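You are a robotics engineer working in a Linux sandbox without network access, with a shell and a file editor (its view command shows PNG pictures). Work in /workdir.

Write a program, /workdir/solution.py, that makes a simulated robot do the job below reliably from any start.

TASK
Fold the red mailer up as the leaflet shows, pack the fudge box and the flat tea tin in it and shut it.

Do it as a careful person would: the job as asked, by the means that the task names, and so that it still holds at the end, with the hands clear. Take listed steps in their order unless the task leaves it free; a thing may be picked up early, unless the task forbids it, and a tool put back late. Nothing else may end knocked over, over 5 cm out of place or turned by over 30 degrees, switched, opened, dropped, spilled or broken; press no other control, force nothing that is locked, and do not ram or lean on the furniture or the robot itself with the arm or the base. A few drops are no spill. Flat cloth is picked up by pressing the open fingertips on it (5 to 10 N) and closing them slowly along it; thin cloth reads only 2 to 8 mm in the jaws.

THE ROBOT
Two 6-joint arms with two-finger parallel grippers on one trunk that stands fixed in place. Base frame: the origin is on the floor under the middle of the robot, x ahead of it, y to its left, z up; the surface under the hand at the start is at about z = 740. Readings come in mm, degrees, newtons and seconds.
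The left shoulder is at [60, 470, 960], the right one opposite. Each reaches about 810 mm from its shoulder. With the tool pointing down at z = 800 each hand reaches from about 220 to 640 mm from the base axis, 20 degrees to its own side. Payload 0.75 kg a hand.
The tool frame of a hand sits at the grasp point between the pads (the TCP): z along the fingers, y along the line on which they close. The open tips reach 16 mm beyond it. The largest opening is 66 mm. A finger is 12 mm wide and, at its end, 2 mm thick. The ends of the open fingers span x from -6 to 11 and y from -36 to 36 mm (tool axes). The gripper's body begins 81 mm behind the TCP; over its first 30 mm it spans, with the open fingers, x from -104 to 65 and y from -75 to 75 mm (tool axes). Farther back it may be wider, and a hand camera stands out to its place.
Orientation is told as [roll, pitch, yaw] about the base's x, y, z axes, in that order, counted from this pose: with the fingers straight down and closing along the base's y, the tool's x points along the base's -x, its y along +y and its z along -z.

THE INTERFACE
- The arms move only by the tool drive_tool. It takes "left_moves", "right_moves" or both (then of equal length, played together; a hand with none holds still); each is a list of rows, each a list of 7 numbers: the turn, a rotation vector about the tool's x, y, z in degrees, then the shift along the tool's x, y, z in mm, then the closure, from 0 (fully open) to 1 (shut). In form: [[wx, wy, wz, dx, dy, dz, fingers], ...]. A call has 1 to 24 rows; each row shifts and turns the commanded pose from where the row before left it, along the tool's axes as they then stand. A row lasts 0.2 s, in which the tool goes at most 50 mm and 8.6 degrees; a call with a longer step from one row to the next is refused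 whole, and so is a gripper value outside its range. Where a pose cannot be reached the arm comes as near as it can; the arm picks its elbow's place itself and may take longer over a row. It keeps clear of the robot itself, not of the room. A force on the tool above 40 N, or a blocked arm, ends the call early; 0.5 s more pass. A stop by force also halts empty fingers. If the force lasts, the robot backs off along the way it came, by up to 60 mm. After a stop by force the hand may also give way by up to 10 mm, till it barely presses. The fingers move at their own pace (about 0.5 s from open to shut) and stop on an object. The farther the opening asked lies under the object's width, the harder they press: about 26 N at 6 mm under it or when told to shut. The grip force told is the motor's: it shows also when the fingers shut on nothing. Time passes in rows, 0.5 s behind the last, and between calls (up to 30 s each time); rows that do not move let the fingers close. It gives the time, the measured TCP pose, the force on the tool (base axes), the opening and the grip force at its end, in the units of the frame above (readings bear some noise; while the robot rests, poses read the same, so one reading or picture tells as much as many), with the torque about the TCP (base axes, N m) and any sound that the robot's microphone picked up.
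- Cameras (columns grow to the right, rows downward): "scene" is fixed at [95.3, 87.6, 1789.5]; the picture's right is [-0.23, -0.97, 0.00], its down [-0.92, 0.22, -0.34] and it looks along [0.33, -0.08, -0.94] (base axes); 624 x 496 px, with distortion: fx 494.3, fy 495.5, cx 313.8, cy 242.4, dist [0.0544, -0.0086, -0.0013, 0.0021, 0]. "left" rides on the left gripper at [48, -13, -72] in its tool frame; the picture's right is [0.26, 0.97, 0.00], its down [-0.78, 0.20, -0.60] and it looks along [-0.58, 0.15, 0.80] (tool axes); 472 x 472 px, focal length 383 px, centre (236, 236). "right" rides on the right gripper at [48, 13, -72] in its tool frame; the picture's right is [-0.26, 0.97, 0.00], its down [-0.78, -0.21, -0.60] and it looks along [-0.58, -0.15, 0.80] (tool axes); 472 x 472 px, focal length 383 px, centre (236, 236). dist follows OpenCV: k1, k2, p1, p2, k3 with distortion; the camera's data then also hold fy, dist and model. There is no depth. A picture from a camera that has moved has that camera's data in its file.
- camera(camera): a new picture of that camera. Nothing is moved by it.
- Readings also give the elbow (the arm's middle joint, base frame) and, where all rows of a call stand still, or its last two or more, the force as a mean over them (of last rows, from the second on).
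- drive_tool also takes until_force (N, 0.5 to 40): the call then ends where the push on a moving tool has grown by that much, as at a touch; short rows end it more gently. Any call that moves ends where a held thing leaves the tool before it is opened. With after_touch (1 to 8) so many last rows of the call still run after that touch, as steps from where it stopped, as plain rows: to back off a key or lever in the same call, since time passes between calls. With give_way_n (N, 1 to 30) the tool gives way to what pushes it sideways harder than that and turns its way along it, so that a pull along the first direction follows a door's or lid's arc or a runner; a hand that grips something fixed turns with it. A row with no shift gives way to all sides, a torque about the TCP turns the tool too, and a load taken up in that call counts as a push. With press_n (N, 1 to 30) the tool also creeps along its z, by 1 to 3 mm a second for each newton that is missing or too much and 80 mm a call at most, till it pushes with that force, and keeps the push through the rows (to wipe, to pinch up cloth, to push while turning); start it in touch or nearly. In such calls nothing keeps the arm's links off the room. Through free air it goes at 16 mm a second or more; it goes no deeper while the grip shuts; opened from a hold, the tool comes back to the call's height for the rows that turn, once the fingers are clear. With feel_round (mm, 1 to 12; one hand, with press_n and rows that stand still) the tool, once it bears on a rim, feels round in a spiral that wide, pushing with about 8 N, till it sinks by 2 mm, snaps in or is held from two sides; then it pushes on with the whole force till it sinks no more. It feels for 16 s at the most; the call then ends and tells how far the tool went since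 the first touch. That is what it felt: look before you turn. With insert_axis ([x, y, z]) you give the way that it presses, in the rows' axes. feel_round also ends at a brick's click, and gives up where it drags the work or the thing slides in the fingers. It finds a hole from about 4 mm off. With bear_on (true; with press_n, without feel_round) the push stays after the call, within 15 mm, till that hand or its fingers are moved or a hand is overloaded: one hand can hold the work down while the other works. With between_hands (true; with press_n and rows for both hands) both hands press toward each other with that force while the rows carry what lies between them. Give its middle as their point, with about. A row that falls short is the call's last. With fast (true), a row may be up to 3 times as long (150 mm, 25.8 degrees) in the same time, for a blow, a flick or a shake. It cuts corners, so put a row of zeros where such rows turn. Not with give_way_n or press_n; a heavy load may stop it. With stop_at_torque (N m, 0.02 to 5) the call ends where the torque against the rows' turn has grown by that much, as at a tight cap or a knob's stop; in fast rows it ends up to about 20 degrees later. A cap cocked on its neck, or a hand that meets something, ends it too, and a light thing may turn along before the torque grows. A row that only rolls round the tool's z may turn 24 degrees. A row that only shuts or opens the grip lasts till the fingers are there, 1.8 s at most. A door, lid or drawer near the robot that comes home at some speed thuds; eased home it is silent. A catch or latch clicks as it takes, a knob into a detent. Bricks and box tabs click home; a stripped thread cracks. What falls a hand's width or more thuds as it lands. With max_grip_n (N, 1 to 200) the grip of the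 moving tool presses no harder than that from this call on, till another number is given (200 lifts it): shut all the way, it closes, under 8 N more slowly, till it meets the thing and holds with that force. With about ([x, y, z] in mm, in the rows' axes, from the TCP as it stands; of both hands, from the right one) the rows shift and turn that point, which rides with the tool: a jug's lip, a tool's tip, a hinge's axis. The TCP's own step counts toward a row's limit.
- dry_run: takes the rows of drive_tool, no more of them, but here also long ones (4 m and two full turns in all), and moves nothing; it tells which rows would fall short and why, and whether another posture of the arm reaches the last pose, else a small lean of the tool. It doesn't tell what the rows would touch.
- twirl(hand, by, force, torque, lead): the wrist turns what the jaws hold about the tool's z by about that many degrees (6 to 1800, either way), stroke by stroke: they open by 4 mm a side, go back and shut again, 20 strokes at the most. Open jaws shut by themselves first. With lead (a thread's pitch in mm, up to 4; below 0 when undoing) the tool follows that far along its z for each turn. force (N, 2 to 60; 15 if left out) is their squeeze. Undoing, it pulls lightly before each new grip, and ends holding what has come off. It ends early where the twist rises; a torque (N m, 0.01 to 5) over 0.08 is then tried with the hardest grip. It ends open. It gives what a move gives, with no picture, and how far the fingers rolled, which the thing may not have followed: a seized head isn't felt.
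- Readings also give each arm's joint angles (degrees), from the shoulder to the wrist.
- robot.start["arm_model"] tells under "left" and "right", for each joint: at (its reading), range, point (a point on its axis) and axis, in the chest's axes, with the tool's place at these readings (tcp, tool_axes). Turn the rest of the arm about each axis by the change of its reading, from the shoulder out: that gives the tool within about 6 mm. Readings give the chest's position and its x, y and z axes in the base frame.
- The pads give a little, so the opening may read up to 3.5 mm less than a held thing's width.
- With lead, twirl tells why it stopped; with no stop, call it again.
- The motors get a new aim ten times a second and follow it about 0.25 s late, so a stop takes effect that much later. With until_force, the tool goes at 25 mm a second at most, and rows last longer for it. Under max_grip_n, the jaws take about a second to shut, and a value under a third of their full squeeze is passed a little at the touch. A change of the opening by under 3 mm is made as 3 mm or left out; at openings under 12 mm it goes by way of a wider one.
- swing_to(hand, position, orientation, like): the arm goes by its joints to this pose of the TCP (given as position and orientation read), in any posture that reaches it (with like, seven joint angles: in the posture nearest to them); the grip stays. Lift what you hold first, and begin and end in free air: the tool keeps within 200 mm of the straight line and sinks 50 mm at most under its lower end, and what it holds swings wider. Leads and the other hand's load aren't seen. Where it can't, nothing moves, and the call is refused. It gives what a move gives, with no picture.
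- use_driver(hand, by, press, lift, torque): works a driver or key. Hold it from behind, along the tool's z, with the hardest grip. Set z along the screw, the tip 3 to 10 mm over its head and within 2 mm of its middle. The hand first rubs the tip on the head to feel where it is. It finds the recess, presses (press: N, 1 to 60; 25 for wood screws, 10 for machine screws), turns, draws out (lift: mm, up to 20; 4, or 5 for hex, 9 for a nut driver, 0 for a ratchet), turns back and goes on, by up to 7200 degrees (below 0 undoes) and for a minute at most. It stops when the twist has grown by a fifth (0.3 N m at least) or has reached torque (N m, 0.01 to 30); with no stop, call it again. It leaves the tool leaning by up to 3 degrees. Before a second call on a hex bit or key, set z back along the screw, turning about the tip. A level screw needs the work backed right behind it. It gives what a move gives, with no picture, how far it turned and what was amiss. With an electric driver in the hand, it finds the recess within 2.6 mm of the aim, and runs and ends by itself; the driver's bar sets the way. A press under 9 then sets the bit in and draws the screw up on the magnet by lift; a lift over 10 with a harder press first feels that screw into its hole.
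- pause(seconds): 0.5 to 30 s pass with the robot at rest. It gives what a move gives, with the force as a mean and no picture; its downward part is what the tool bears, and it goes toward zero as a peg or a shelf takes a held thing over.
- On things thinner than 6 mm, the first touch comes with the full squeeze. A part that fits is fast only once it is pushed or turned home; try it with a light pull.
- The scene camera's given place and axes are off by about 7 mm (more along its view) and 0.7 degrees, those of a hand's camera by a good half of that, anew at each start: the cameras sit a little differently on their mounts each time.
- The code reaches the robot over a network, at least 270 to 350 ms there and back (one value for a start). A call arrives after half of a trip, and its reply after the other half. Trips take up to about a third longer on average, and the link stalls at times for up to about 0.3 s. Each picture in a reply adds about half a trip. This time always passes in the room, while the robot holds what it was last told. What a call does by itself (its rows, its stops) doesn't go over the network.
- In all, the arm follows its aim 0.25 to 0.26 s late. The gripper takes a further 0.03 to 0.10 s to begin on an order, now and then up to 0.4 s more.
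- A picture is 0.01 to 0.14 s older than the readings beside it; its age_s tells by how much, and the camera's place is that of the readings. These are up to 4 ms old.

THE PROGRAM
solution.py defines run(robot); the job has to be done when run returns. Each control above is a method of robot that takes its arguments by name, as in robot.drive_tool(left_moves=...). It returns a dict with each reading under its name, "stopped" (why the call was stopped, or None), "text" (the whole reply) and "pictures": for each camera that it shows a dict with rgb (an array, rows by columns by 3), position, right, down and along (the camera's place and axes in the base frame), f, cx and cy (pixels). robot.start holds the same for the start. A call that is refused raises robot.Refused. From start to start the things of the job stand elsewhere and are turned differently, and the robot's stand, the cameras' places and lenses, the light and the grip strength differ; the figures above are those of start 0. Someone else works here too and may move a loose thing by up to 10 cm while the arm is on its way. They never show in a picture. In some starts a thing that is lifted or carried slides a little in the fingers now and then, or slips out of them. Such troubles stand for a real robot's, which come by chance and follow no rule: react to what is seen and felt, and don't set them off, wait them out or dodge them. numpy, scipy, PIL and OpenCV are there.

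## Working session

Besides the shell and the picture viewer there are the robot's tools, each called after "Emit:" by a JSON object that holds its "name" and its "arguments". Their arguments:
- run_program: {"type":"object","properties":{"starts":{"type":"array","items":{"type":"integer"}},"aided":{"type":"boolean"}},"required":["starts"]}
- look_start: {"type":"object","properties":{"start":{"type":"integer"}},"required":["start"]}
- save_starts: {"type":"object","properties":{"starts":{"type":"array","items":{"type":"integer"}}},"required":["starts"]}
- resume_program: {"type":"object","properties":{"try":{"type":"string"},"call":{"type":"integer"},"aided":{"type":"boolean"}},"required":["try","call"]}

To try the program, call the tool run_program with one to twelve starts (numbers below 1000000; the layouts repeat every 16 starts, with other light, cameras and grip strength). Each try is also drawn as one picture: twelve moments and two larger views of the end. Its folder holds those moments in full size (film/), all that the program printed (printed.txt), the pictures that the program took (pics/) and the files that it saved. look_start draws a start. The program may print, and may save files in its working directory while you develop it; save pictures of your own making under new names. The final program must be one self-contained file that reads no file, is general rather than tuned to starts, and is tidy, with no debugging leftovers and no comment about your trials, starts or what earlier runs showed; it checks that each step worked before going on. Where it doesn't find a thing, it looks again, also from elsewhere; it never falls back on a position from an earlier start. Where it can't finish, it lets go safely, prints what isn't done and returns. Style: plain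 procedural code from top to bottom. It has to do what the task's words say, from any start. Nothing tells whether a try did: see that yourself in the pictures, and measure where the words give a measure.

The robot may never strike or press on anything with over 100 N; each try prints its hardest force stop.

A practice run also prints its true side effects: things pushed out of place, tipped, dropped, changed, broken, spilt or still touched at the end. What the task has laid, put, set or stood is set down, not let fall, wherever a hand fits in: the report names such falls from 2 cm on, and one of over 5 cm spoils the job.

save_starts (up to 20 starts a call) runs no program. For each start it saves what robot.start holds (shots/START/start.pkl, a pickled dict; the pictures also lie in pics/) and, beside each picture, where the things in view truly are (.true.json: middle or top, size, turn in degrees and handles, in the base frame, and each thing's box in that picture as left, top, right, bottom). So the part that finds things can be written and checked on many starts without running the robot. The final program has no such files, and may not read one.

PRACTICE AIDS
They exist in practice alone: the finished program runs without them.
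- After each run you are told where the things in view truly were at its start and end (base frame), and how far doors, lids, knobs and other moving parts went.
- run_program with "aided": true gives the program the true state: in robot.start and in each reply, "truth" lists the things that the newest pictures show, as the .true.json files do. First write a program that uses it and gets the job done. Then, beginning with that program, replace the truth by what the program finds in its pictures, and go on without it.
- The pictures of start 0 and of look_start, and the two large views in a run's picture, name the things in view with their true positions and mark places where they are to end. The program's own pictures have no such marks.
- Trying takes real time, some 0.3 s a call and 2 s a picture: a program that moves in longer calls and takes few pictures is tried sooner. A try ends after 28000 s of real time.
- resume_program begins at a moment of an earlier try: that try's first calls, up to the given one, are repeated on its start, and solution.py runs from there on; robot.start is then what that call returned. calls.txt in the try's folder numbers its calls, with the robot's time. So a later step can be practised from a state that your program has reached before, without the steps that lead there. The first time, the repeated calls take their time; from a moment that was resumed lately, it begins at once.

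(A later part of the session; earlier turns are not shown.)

```bash
cd /workdir; cat src/40_acts.py src/50_walls.py src/55_ears.py
```

```text
# ---------------------------------------------------------------- working on the mailer

def along_box(v):
    return rot_z(STATE["box"][2]) @ np.array(v, float)


def tool(fingers, x):
    """Tool axes from directions in the mailer's frame."""
    return frame(along_box(fingers), along_box(x))


def own(hand, v):
    """A point or direction that is told for the right hand, mirrored for the left."""
    return np.array(v, float) * [END[hand], 1, 1]


def leaning(hand, tilt, toward, roll):
    """Axes of a tool whose top leans to the heading `toward` and whose x has the heading `roll`.

    Headings count from the hand's own end of the mailer (0) to the lid (90)."""
    if hand == "left":
        toward, roll = 180 - toward, 180 - roll
    return rot_z(STATE["box"][2] + toward) @ rot_y(tilt) @ rot_z(roll - toward - 180) @ TOOL_DOWN


def spot(point, axes, at=TIP, gap=None, push=(0, 0, 0)):
    """A station in the mailer's frame."""
    return station(to_room(point), axes, at, gap, along_box(push))


def shifted(goal, by=(0, 0, 0), back=0.0, **changes):
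    """A station without its push, moved in the mailer's frame and drawn back along the fingers."""
    return dict(goal, **{"point": goal["point"] + along_box(by) - back * goal["axes"][:, 2], "push": np.zeros(3), **changes})


def here(hand):
    return station(true_point(hand), wanted_pose(hand)[1])


def tip_place(hand, at=TIP):
    return to_box(true_point(hand, at))


def bent(name, angle):
    """The folds with one panel at an angle; an inner wall shares its angle with the narrow wall top."""
    if name.endswith("inner"):
        top = np.interp(angle, [0, 105], [0, 90])
        return {**STATE["folds"], name: angle - top, name.replace("inner", "top"): top}
    return {**STATE["folds"], name: angle}


def crease(name, folds):
    """A panel's crease at its middle, the way out along the panel, and the way that its inner face looks."""
    _, out, place, _ = PANELS[name]
    axes, origin = panel_poses(folds)[name]
    return origin + axes @ (out * place + UP * CARD / 2), axes @ out, axes @ UP


def go_aloft(robot, hand, gap=None):
    return swing_joints(robot, {hand: [np.r_[ALOFT, STATE[hand]["want"][3:]]]}, gap=gap, rest=0)


def travel(robot, hand, goal, near=(0, 0, 0, 0, 60, 0)):
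    """Takes a free hand to a station; the wrist turns high up at the side, to the posture nearest to `near`."""
    q = inverse(hand, goal["point"] - goal["axes"] @ goal["at"], goal["axes"], near)
    if not within_limits(q):
        raise Failed(f"the {hand} arm cannot reach {np.round(goal['point'])}")
    now = STATE[hand]["want"]
    postures = [np.r_[ALOFT, now[3:]], np.r_[ALOFT, q[3:]], q]
    if q[4] * now[4] < 0:
        middle = np.r_[ALOFT, (now[3:] + q[3:]) / 2]
        middle[4] = 25 * np.sign(now[4])
        swing_joints(robot, {hand: [postures.pop(0), middle]}, rest=0)
        swing_to(robot, hand, np.r_[middle[:4], 25 * np.sign(q[4]), middle[5]])
    swing_joints(robot, {hand: postures}, gap=goal["gap"])
    if np.linalg.norm(lag(hand)) > 7:
        print("resync", hand, lag(hand))
        swing_to(robot, hand, q)


def leading_corner(axes, way=-UP):
    """The corner of the shut fingertips that comes first when they move along `way` in the mailer's frame."""
    return TIP + [5, 1.5, 0] * np.clip(5 * along_box(way) @ axes, -1, 1)


def finger_tip(axes, side, gap):
    """The inner edge of the tip of that open finger which lies towards `side`."""
    return TIP + [0, np.sign(axes[:, 1] @ along_box(side)) * gap / 2, 0]


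def hold_down(robot, hand, place, lean, push=(0, 0, -14), above=(0, 0, 90)):
    axes = leaning(hand, *lean)
    goal = spot(own(hand, place), axes, leading_corner(axes), gap=0.0)
    travel(robot, hand, shifted(goal, own(hand, above)))
    move(robot, {hand: [shifted(goal, 12 * UP)]}, step=15, rest=0)
    return move(robot, {hand: [goal, dict(goal, push=along_box(own(hand, push)))]}, step=4)


def lift_off(robot, hands, by=70.0):
    return move(robot, {hand: [shifted(here(hand), k * UP) for k in (0, 8, by)] for hand in hands}, step=15)


def shove(robot, places, goal):
    """Presses two fingertips on flat card and slides the mailer to a new place and turn."""
    box, axes = STATE["box"], {hand: frame([-0.1, -0.45 * SIDE[hand], -1], [-1, 0, 0]) for hand in SIDE}
    middle, change = np.append(np.mean(list(places.values()), axis=0), 0), wrap(goal[2] - box[2])
    routes = {hand: [] for hand in SIDE}
    for k in np.linspace(0, 1, int(abs(change) / 6) + 2):
        centre = (1 - k) * to_room(middle) + k * to_room(middle, goal)
        for hand in SIDE:
            point = centre + rot_z(box[2] + k * change) @ ([*places[hand], CARD] - middle)
            drag = 4 * unit(point - routes[hand][-1]["point"]) if routes[hand] else 0
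            routes[hand].append(station(point, axes[hand], leading_corner(axes[hand]), 0.0, drag - 6 * UP))
    for hand in SIDE:
        travel(robot, hand, shifted(routes[hand][0], 80 * UP))
    move(robot, {hand: [shifted(routes[hand][0], 12 * UP)] for hand in SIDE}, step=15, rest=0)
    move(robot, {hand: [shifted(routes[hand][0]), routes[hand][0]] for hand in SIDE}, step=4)
    move(robot, routes, step=12)
    STATE["box"] = np.array(goal, float)
    lift_off(robot, SIDE, 80)


def prise_up(robot, hand, name, length, beside, x, top=80.0):
    """Butts an upright fingertip against the edge of a flat panel and lets friction take the panel up."""
    pivot, out, _ = crease(name, bent(name, 0))
    axes = tool(-UP - 0.14 * out, x)
    at = finger_tip(axes, out, 44)
    edge = (pivot + beside + out * length) * [1, 1, 0]
    travel(robot, hand, spot(edge + 6 * out + 70 * UP, axes, at, 44.0))
    move(robot, {hand: [spot(edge + 6 * out + 8 * UP, axes, at)]}, step=15, rest=0)
    move(robot, {hand: [spot(edge + 4 * out, axes, at, push=-2 * UP), spot(edge, axes, at, push=-8 * out - 2 * UP)]}, step=3)
    say("edge", hand, at)
    beside = beside + out * np.clip((tip_place(hand, at) - edge) @ out, -4, 1)
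    route = []
    for angle in np.linspace(0, top, 12)[1:]:
        pivot, way, face = crease(name, bent(name, angle))
        route.append(spot(pivot + beside + way * length - face, axes, at, push=-8 * cos(angle) * out - 5 * sin(angle) * UP))
    move(robot, {hand: route}, step=7, rest=0)
    say("top", hand, at)
    return move(robot, {hand: [spot(pivot + beside + way * (length + 16), axes, at)]}, step=6)


def fold_over(robot, hand, name, length, beside, x, top, force):
    """Takes a raised panel over its crease with the inner face of one finger, a little below its edge."""
    out = PANELS[name][1]
    route = []
    for angle in np.linspace(18, top, int(top / 9)):
        pivot, way, face = crease(name, bent(name, angle))
        gap = np.interp(angle, [40, 70, 110, 150], [44, 20, 20, 0])
        axes = tool(-UP - np.interp(angle, [60, 130], [0.14, 0.42]) * out, x)
        point = pivot + beside - face * CARD / 2 + (way * length - 12 * UP if angle < 90 else way * (length - 12))
        route.append(spot(point, axes, finger_tip(axes, out, gap), gap, face * force * angle / top))
    move(robot, {hand: [shifted(route[0], 8 * out + 60 * UP), shifted(route[0], 8 * out + 5 * UP)]}, step=12, rest=0)
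    move(robot, {hand: route}, step=7)
    say("over", hand, route[-1]["at"])
    return route


# ---------------------------------------------------------------- front and back wall

# For wall angles of 0, 30, 60, 90, 120, 140 and 160: the ear's angle, and the fingers' slant within the ear's plane.
WALL_ANGLES = [0, 30, 60, 90, 120, 140, 160]
EAR_GRIPS = {"front": ([45, 40, 25, 0, -12, -24, -34], [0, 15, 32, 45, 45, 42, 37], -1, [0, 0, 0, 90, 50, -50]),
             "back": ([45, 40, 25, 0, -20, -30, -35], [0, 15, 28, 30, 30, 28, 24], 1, [0, 0, 0, -110, -50, 150])}


def ear_grip(wall, angle, ear=None, gap=None, down=0.0):
    """The right hand on a wall's right ear, close to the ear's crease."""
    ears, slants, flip, _ = EAR_GRIPS[wall]
    slant, name = np.interp(angle, WALL_ANGLES, slants), f"right {wall} ear"
    folds = {wall: angle, name: np.interp(angle, WALL_ANGLES, ears) if ear is None else ear}
    (pivot, up, _), out = crease(wall, folds), crease(name, folds)[1]
    axes = tool(-out * cos(slant) - up * sin(slant), flip * (out * sin(slant) - up * cos(slant)))
    return spot(pivot + [85, 0, 0] + 42 * up + 9 * out, axes, gap=gap, push=-down * UP)


def raise_wall(robot, wall, top=157.0):
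    name = f"right {wall} ear"
    hold_down(robot, "left", [25, -4, CARD], (22, -2, 180))
    say("hold", "left")
    prise_up(robot, "right", name, 46.8, 65 * PANELS[wall][1], [0, -1, 0], 95)
    seen(robot, **{name: 45})
    say("free", "right")
    grip = ear_grip(wall, 0, STATE["folds"][name], 24.0)
    lift_off(robot, ["right"], 50)
    travel(robot, "right", shifted(grip, 50 * UP, 55), EAR_GRIPS[wall][3])
    move(robot, {"right": [shifted(grip, back=55)]}, step=12, rest=0)
    move(robot, {"right": [grip]}, step=6)
    say("around", "right")
    move(robot, {"right": [dict(grip, gap=0.0)]}, step=2, rest=3)
    say("grip", "right")
    move(robot, {"right": [ear_grip(wall, a, down=a / 12) for a in np.linspace(6, 60, 10)]}, step=5)
    STATE["folds"].update({wall: 60, name: 25})
    say("60", "right")
    move(robot, {"left": [shifted(here("left"), by) for by in ([0, 0, 0], [0, 0, 10], [-25, 0, 80], [-170, 0, 130])]}, step=20)
    for a0, a1 in ((60, 90), (90, 125), (125, top)):
        move(robot, {"right": [ear_grip(wall, a, down=5) for a in np.linspace(a0, a1, 6)[1:]]}, step=5)
        STATE["folds"].update({wall: a1, name: np.interp(a1, WALL_ANGLES, EAR_GRIPS[wall][0])})
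        say(f"{a1}", "right")
    goal = ear_grip(wall, top, down=5)
    for _ in range(5):
        above = true_point("right")[2] - goal["point"][2]
        if above < 0.7:
            break
        goal["push"] = goal["push"] - min(above, 3) * UP
        move(robot, {"right": [goal]})
        say("press", "right")
    move(robot, {"right": [ear_grip(wall, a, down=2) for a in np.linspace(top, 88, 9)[1:]]}, step=6)
    STATE["folds"].update({wall: 88, name: 0})
    say("back", "right")
    grip = ear_grip(wall, 88, gap=24.0)
    move(robot, {"right": [grip, shifted(grip, back=70)]}, step=8)
    say("free", "right")
    move(robot, {"right": [shifted(grip, [40, 0, 70], 70)]}, step=15)


# ---------------------------------------------------------------- ears

# Rows of an ear's angle and the tool's lean at it.
EAR_LEANS = {"front": [(-30, 50, -6, 35), (30, 50, -12, 35), (75, 50, -9, 46), (120, 49, -1, 62), (158, 49, 7, 77)],
             "back": [(-30, 48, 30, 146), (30, 46, 19, 128), (75, 46, 4, 110), (120, 47, -8, 93), (158, 48, -18, 77)]}


def lean_at(table, angle):
    columns = np.array(table, float).T
    return [np.interp(angle, columns[0], column) for column in columns[1:]]


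def ear_push(hand, wall, angle, force=0.0):
    """The shut fingertips low on the outside of an ear, where they cannot bend its wall back."""
    name = f"{hand} {wall} ear"
    _, out, face = crease(name, {wall: 90, name: angle})
    axes = leaning(hand, *lean_at(EAR_LEANS[wall], angle))
    clear = CARD / 2 + np.abs(along_box(face) @ axes) @ [5, 1.5, 0]
    point = own(hand, [85, 52.5 * PANELS[wall][1][1], np.interp(angle, [30, 158], [14, 9.5])]) + 36 * out - clear * face
    return spot(point, axes, gap=0.0, push=force * face)


def fold_ear(robot, hand, wall, top=158.0):
    """Pushes an ear round until it nearly lies along its wall, so that it springs back to about square."""
    name = f"{hand} {wall} ear"
    start = ear_push(hand, wall, -30)
    travel(robot, hand, shifted(start, 20 * UP, 70), [0, 0, 0, -90, -50, -40])
    move(robot, {hand: [start]}, step=10, rest=0)
    say("behind", hand)
    for a0, a1 in ((-30, 30), (30, 80), (80, 120), (120, top)):
        STATE["folds"][name] = a1
        move(robot, {hand: [ear_push(hand, wall, a, np.interp(a, [0, 90], [0, 3])) for a in np.linspace(a0, a1, 6)[1:]]}, step=7, rest=1)
        say(f"{wall} {a1}", hand)
    back = [ear_push(hand, wall, a) for a in np.linspace(top, 72, 8)[1:]]
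    STATE["folds"][name] = 0.6 * (top - 12)
    move(robot, {hand: back + [shifted(back[-1], back=90)]}, step=12, swing=8, rest=0)
    say("out", hand)


def fold_ears(robot, hand):
    hold_down(robot, OTHER[hand], [30, -6, CARD], (16, -30, 90))
    say("hold", OTHER[hand])
    seen(robot)
    for wall in ("front", "back"):
        fold_ear(robot, hand, wall)
    lift_off(robot, [OTHER[hand]], 90)
    go_aloft(robot, OTHER[hand])


def carried(goal, box):
    """A station as it would be with the mailer at another place and turn."""
    return dict(goal, point=to_room(to_box(goal["point"]), box), axes=rot_z(box[2] - STATE["box"][2]) @ goal["axes"])


def carry(robot, hand, goal):
    """Takes the mailer by its front wall and slides it to a new place and turn."""
    pivot, up, _ = crease("front", STATE["folds"])
    grip = spot(pivot + own(hand, [42, 0, 0]) + 36 * up, leaning(hand, 10, -20, 180), gap=36.0)
    travel(robot, hand, shifted(grip, 70 * UP))
    move(robot, {hand: [grip, dict(grip, gap=0.0)]}, step=7, rest=3)
    say("grip", hand)
    grip = carried(grip, goal)
    move(robot, {hand: [dict(grip, gap=0.0)]}, step=8, swing=3, rest=2)
    STATE["box"] = np.array(goal, float)
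    move(robot, {hand: [grip, shifted(grip, 70 * UP)]}, step=8, rest=0)
    say("carried", hand)
```

```bash
cd /workdir; cat src/60_rolls.py src/70_pack.py src/80_lid.py
```

```text
# ---------------------------------------------------------------- the double side walls

def on_inner_wall(hand, outer, inner, radius):
    """A point on the outside of an inner wall, and the way that the wall folds there."""
    name = f"{hand} inner"
    pivot, way, face = crease(name, {**bent(name, inner), f"{hand} outer": outer})
    return pivot + radius * way - face * CARD / 2, face


def lift_side(robot, hand):
    """Prises an inner wall off the table and, by its root, stands the outer wall up."""
    name = f"{hand} inner"
    seen(robot)
    prise_up(robot, hand, name, 55.7, [0, -30, 0], [0, 1, 0], 95)
    seen(robot, **{name: 23, f"{hand} top": 23})
    say("prised", hand)
    lift_off(robot, [hand], 50)
    axes, route = leaning(hand, 50, -5, 45), []
    for outer, inner in zip(np.linspace(8, 83, 10), np.linspace(46, 52, 10)):
        point, face = on_inner_wall(hand, outer, inner, 12)
        route.append(spot(point + [0, -10, 0], axes, leading_corner(axes, face), 0.0, face * outer / 30))
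    travel(robot, hand, shifted(route[0], own(hand, [60, 0, 30]), 30), [0, 0, 0, -90, -50, -40])
    move(robot, {hand: [shifted(route[0], own(hand, [50, 0, -4])), shifted(route[0])] + route[1:]}, step=7)
    say("lifted", hand)
    STATE["folds"].update({f"{hand} outer": 42, name: 20, f"{hand} top": 20})
    move(robot, {hand: [shifted(goal) for goal in route[:2:-1]] + [shifted(route[3], back=70)]}, step=10)
    say("out", hand)


def grip_front(robot, hand, force=10.0, x=42.0):
    """Holds the mailer down by its front wall, with the wall upright."""
    axes = leaning(hand, 24, 0, 180)
    pivot, up, _ = crease("front", STATE["folds"])
    grip = spot(pivot + own(hand, [x, 0, 0]) + 40 * up, axes, gap=36.0)
    travel(robot, hand, shifted(grip, 70 * UP))
    STATE["folds"]["front"] = 90.0
    upright = spot(pivot + own(hand, [x, 0, 40]), axes, gap=0.0)
    move(robot, {hand: [grip, upright]}, step=7, rest=3)
    move(robot, {hand: [dict(upright, push=-force * UP)]})


def grip_back_ear(robot, hand, force=10.0):
    """Holds the mailer down by a folded back ear, with the back wall upright."""
    name, route = f"{hand} back ear", []
    for angle in (STATE["folds"]["back"], 93):
        folds = {"back": angle, name: 88}
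        (pivot, up, _), out = crease("back", folds), crease(name, folds)[1]
        route.append(spot(pivot + own(hand, [85, 0, 0]) + 30 * up + 34 * out, leaning(hand, angle - 60, -88, 90), gap=0.0))
    travel(robot, hand, shifted(route[0], back=70, gap=30.0))
    move(robot, {hand: [dict(route[0], gap=30.0), route[0]]}, step=7, rest=3)
    STATE["folds"]["back"] = 93.0
    move(robot, {hand: [route[1], dict(route[1], push=-force * UP)]}, step=4, swing=4)


def let_go(robot, hand, gap=30.0):
    goal = station(wanted_pose(hand)[0] + wanted_pose(hand)[1] @ TIP, wanted_pose(hand)[1])
    move(robot, {hand: [goal, dict(goal, gap=gap)]}, step=3, rest=2)
    move(robot, {hand: [shifted(goal, 30 * UP, 50)]}, step=10, rest=0)


# The way of the inner fingertip over a side wall. Columns: its distance from the mailer's middle and its height, the
# tool's lean outward and to the front, the push inward and downward, and the opening. Bearing close to the crease, the
# fingertip draws the narrow wall top along, which would else leave the whole fold to the inner wall's crease.
ROLL_WAY = [(160, 52, 15, 8, 0, 0, 17.5), (136, 53, 15, 8, 1, 0, 17.5), (113.5, 66, 20, 5, 1, 0, 17.5),
            (97, 70.5, 24, 2, 1, 0, 17.5), (84, 71, 27, 1, 3, 1, 17.5), (77.5, 66.5, 27, 1, 4, 5, 17.5),
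            (74.5, 60, 27, 1, 3, 6, 17.5), (74.5, 54, 27, 1, 1, 6, 17.5), (74.5, 47, 20, 4, 0, 6, 17.5),
            (69, 33, 8, 10, 0, 2, 23.0), (65, 16, 0, 16, 0, 0, 25.0), (84.5, 16, 0, 16, 0, 0, 0.0)]


def astride(hand, x, z, outward, frontward, inward, down, gap):
    lean = rot_x(frontward) @ rot_y(END[hand] * outward)
    axes = tool(lean @ -UP, lean @ [0, 1, 0])
    return spot(own(hand, [x, max(-6 - 0.35 * z, -24), z]), axes, finger_tip(axes, own(hand, [-1, 0, 0]), gap), gap,
                own(hand, [-inward, 0, -down]))


def pinch_side(robot, hand):
    """Wipes an inner wall down with the open jaws, pinches it against the outer one and lets go again."""
    route = [astride(hand, *row) for row in ROLL_WAY]
    travel(robot, hand, shifted(route[0], back=40))
    move(robot, {hand: route[:2]}, step=8, rest=0)
    say("at", hand, route[0]["at"])
    for k, goal in enumerate(route[2:]):
        move(robot, {hand: [goal]}, step=4)
        say(f"roll {k + 2} gap {opening(hand)}", hand, goal["at"])
    squeeze(robot, hand, 0.0)
    say(f"shut {opening(hand)}", hand)
    limit_grip(robot, hand, 7)
    say(f"light {opening(hand)} {STATE['reply'][hand + '_grasp_force']}", hand)
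    for z, down in ((14, 5), (11, 10), (9, 13)):
        move(robot, {hand: [astride(hand, 84.5, z, 0, 16, 0, down, 0.0)]}, step=1.5, rest=2)
        say(f"slide {opening(hand)} {STATE['reply'][hand + '_grasp_force']}", hand)
    limit_grip(robot, hand)
    move(robot, {hand: [astride(hand, 72, z, 0, 16, 0, 0, 26.0) for z in (15, 78)]}, step=8, rest=0)


def press_top(robot, hand):
    """Presses with the edge of the shut fingertips across a side wall's top, so that its tab goes home."""
    top = spot(own(hand, [81, -6, 62]), leaning(hand, 18, -95, 55), gap=0.0)
    move(robot, {hand: [shifted(top, 20 * UP), shifted(top, 10 * UP)]}, step=8, swing=8, rest=0)
    say("above", hand)
    move(robot, {hand: [top, dict(top, push=-8 * UP)]}, step=4, rest=2)
    say("pressed", hand)
    move(robot, {hand: [shifted(top), shifted(top, 30 * UP)]}, step=8)


def roll_in(robot, hand):
    STATE["clicks"] = 0
    for _ in range(3):
        seen(robot)
        pinch_side(robot, hand)
        press_top(robot, hand)
        if STATE["clicks"]:
            return
    raise Failed(f"the {hand} tab does not go into its slot")


# ---------------------------------------------------------------- packing

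SIZES = {"fudge box": (100, 52, 17), "flat tea tin": (90, 54, 17)}
GRIP_HEIGHT = 6.0


def item_grip(hand, place, bottom=0.0, gap=None):
    """The jaws across the width of an item that lies at (x, y, turn) in the room; the tool leans along its length."""
    axes = rot_z(place[2] - STATE["box"][2]) @ leaning(hand, 12, 0, 180)
    point = [*place[:2], TABLE + bottom + GRIP_HEIGHT] + rot_z(place[2]) @ own(hand, [4, 0, 0])
    return station(point, axes, gap=gap)


def ease(hand, goal):
    """How far, in mm or degrees, a hand at a station stays from the robot's platform and the ends of its joints."""
    p = goal["point"] - goal["axes"] @ goal["at"]
    q, corners = inverse(hand, p, goal["axes"]), p + HAND_CORNERS @ goal["axes"].T
    if q is None:
        return -np.inf
    return min(np.maximum(corners[:, 0] - 190, corners[:, 2] - 833).min(), (q - LIMITS[:, 0]).min(), (LIMITS[:, 1] - q).min())


def pick(robot, hand, place):
    grip = max((item_grip(hand, place + [0, 0, half], gap=66.0) for half in (0, 180)), key=lambda goal: ease(hand, goal))
    travel(robot, hand, shifted(grip, 90 * UP))
    move(robot, {hand: [shifted(grip, 22 * UP)]}, step=15)
    settle(robot, [hand])
    move(robot, {hand: [grip]}, step=5)
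    say("around", hand)
    squeeze(robot, hand, 0.0)
    say(f"grip {opening(hand)}", hand)
    move(robot, {hand: [shifted(grip, 120 * UP, gap=0.0)]}, step=12, carrying=True)
    say(f"lifted {opening(hand)}", hand)


def put_in(robot, hand, name, bottom):
    """Comes in over the front wall, so that the hand's body presses the lid back, and sets the item down."""
    goal = item_grip(hand, STATE["box"], bottom)
    travel(robot, hand, shifted(goal, [0, -45, 82 - bottom]))
    say("front", hand)
    STATE["folds"]["lid"] = -30
    move(robot, {hand: [shifted(goal, [0, -25, 68 - bottom]), shifted(goal, [0, 0, 66 - bottom])]}, step=8, carrying=True)
    say("over", hand)
    move(robot, {hand: [shifted(goal, 12 * UP)]}, step=7, carrying=True)
    say("low", hand)
    move(robot, {hand: [dict(goal, push=-3 * UP)]}, step=3)
    say("down", hand)
    squeeze(robot, hand, SIZES[name][1] + 6)
    say("open", hand)
    move(robot, {hand: [shifted(goal), shifted(goal, [0, 0, 66 - bottom]), shifted(goal, [0, -45, 82 - bottom])]}, step=8, rest=0)
    STATE["folds"]["lid"] = -5
    say("out", hand)


# ---------------------------------------------------------------- the lid

FROM_THE_SIDE = [0, 0, 0, -90, -50, 50]


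def hold_tray(robot, hand):
    return hold_down(robot, hand, [88, 0, 61.5], (40, -4, 220), [-2, 0, -12], [70, -25, 60])


def tuck_grip(hand, angle, lid=0.0, gap=None):
    """The jaws on the tuck flap's end, coming from the side."""
    pivot, way, _ = crease("tuck", {"back": 90, "lid": lid, "tuck": angle})
    inward = own(hand, [-1, 0, 0])
    return spot(pivot + own(hand, [52, 0, 0]) + 24 * way, tool(inward * cos(12) - way * sin(12), -way), gap=gap)


def crease_tuck(robot, hand, top=112.0):
    lid = STATE["folds"]["lid"]
    grip = tuck_grip(hand, STATE["folds"].get("tuck", 0.0), lid, 36.0)
    travel(robot, hand, shifted(grip, back=70), FROM_THE_SIDE)
    move(robot, {hand: [grip]}, step=8)
    say("around", hand)
    squeeze(robot, hand, 0.0)
    say(f"grip {opening(hand)}", hand)
    for a0, a1 in ((0, 40), (40, 80), (80, top), (top, 66)):
        STATE["folds"].update(tuck=a1, lid=0.0)
        move(robot, {hand: [tuck_grip(hand, a) for a in np.linspace(a0, a1, 5)[1:]]}, swing=7)
        say(f"tuck {a1}", hand)
    grip = tuck_grip(hand, 66, gap=24.0)
    move(robot, {hand: [grip, shifted(grip, back=70)]}, step=8, rest=0)
    say("free", hand)


def wing_grip(hand, angle, gap=None):
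    pivot, out, _ = crease(f"{hand} wing", {"back": 90, f"{hand} wing": angle})
    return spot([*pivot[:2], 114] + 20 * out, leaning(hand, 62, -angle, -angle), gap=gap)


def crease_wing(robot, hand, top=88.0):
    """Twists a wing in the jaws, which breaks its crease without pushing the mailer about."""
    name = f"{hand} wing"
    grip = wing_grip(hand, STATE["folds"].get(name, 0.0), 36.0)
    travel(robot, hand, shifted(grip, back=70), FROM_THE_SIDE)
    move(robot, {hand: [grip]}, step=8)
    say("around", hand)
    squeeze(robot, hand, 0.0)
    say(f"grip {opening(hand)}", hand)
    for a0, a1 in ((0, 45), (45, top), (top, 45)):
        STATE["folds"][name] = a1
        move(robot, {hand: [wing_grip(hand, a) for a in np.linspace(a0, a1, 7)[1:]]}, swing=5)
        say(f"wing {a1}", hand)
    grip = wing_grip(hand, 45, 24.0)
    move(robot, {hand: [grip, shifted(grip, back=55)]}, step=8, rest=0)
    say("free", hand)


# Rows of a wing's angle, the tool's lean at it and the opening.
WING_WAY = [(10, 54, 12, 24), (65, 54, 6, 36), (100, 54, 0, 36), (135, 54, 0, 32),
            (150, 54, 0, 20), (164, 54, 0, 11.5)]


def at_wing(hand, angle, force=0.0):
    """The front fingertip on the outside of a wing, low down, where it has little hold on the lid."""
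    _, out, face = crease(f"{hand} wing", {"back": 90, f"{hand} wing": angle})
    *lean, gap = lean_at(WING_WAY, angle)
    axes = leaning(hand, *lean, 0)
    clear = CARD / 2 + np.abs(along_box(face) @ axes) @ [5, 1.5 * (angle < 90), 0]
    point = own(hand, [77.3, 52, 87]) + 27 * out - clear * face
    return spot(point, axes, finger_tip(axes, [0, -1, 0], gap), gap, force * face)


def fold_wing(robot, hand):
    """Pushes a wing round and pinches it against the lid, so that it springs back to about square."""
    name = f"{hand} wing"
    start = at_wing(hand, 10)
    move(robot, {hand: [shifted(start, back=70), start]}, step=10, swing=8, rest=0)
    say("behind", hand)
    for a0, a1 in ((10, 65), (65, 100), (100, 135)):
        STATE["folds"][name] = a1
        move(robot, {hand: [at_wing(hand, a, np.interp(a, [30, 65, 110], [0, 3, 2])) for a in np.linspace(a0, a1, 6)[1:]]}, step=7, rest=1)
        say(f"wing {a1}", hand, at_wing(hand, a1)["at"])
    STATE["folds"][name] = 161
    move(robot, {hand: [at_wing(hand, 150), at_wing(hand, 164)]}, step=4, rest=2)
    say(f"pinch {opening(hand)}", hand)
    back = [at_wing(hand, a) for a in (135, 115, 100)]
    STATE["folds"][name] = 88
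    move(robot, {hand: back + [shifted(back[-1], own(hand, [14, 0, 0])), shifted(back[-1], own(hand, [14, 0, 0]), 80)]}, step=10, rest=0)
    say("out", hand)


# Rows of the lid's angle, the tuck flap's angle and the tool's lean to the front.
SHUTTING_WAY = [(0, 38, -10), (2, 62, -12), (10, 84, -12), (24, 98, -6), (38, 110, 0), (48, 117, 5), (56, 118, 9),
                (63, 115, 11), (69, 110, 12)]


def over_lid(hand, lid, lean):
    turned = rot_x(lean) @ rot_y(END[hand] * np.interp(lid, [0, 50], [26, 10]))
    return tool(turned @ -UP, turned @ own(hand, [-1, 0, 0]))


def round_corner(hand, lid, tuck, lean):
    """The front fingertip on the tuck flap and, across the crease from it, the back one on the lid."""
    folds = {"back": 90, "lid": lid, "tuck": tuck}
    (pivot, way, face), lid_face = crease("tuck", folds), crease("lid", folds)[2]
    axes, front = over_lid(hand, lid, lean), 26 * way - face * CARD / 2
    gap = (front @ lid_face + CARD / 2) / (-lid_face @ [0, cos(lean), sin(lean)]) + np.interp(lid, [2, 24], [14, 0])
    return spot(pivot + own(hand, [14, 0, 0]) + front, axes, finger_tip(axes, [0, -1, 0], gap), gap, -3 * UP)


def on_lid(hand, lid, radius, force):
    """The back one of the wide open fingers on the lid; the front one passes outside the front wall."""
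    pivot, way, face = crease("lid", {"back": 90, "lid": lid})
    axes = over_lid(hand, lid, 12)
    point = pivot + own(hand, [14, 0, 0]) + radius * way - face * CARD / 2
    return spot(point, axes, finger_tip(axes, [0, 1, 0], 64), 64.0, force * face)


def shut_lid(robot, hand):
    route = [round_corner(hand, *row) for row in SHUTTING_WAY]
    travel(robot, hand, shifted(route[0], 30 * UP))
    for row, goal in zip(SHUTTING_WAY, route):
        STATE["folds"].update(lid=row[0], tuck=row[1])
        move(robot, {hand: [goal]}, step=4)
        say(f"shut {row} {goal['gap']:.0f} {opening(hand)}", hand, goal["at"])
    for row in ((69, 55, 3), (80, 60, 4), (90, 64, 6)):
        STATE["folds"].update(lid=row[0], tuck=95)
        goal = on_lid(hand, *row)
        move(robot, {hand: [goal]}, step=3)
        say(f"press {row}", hand, goal["at"])
    lift_off(robot, [hand], 110)
    say("off", hand)
```

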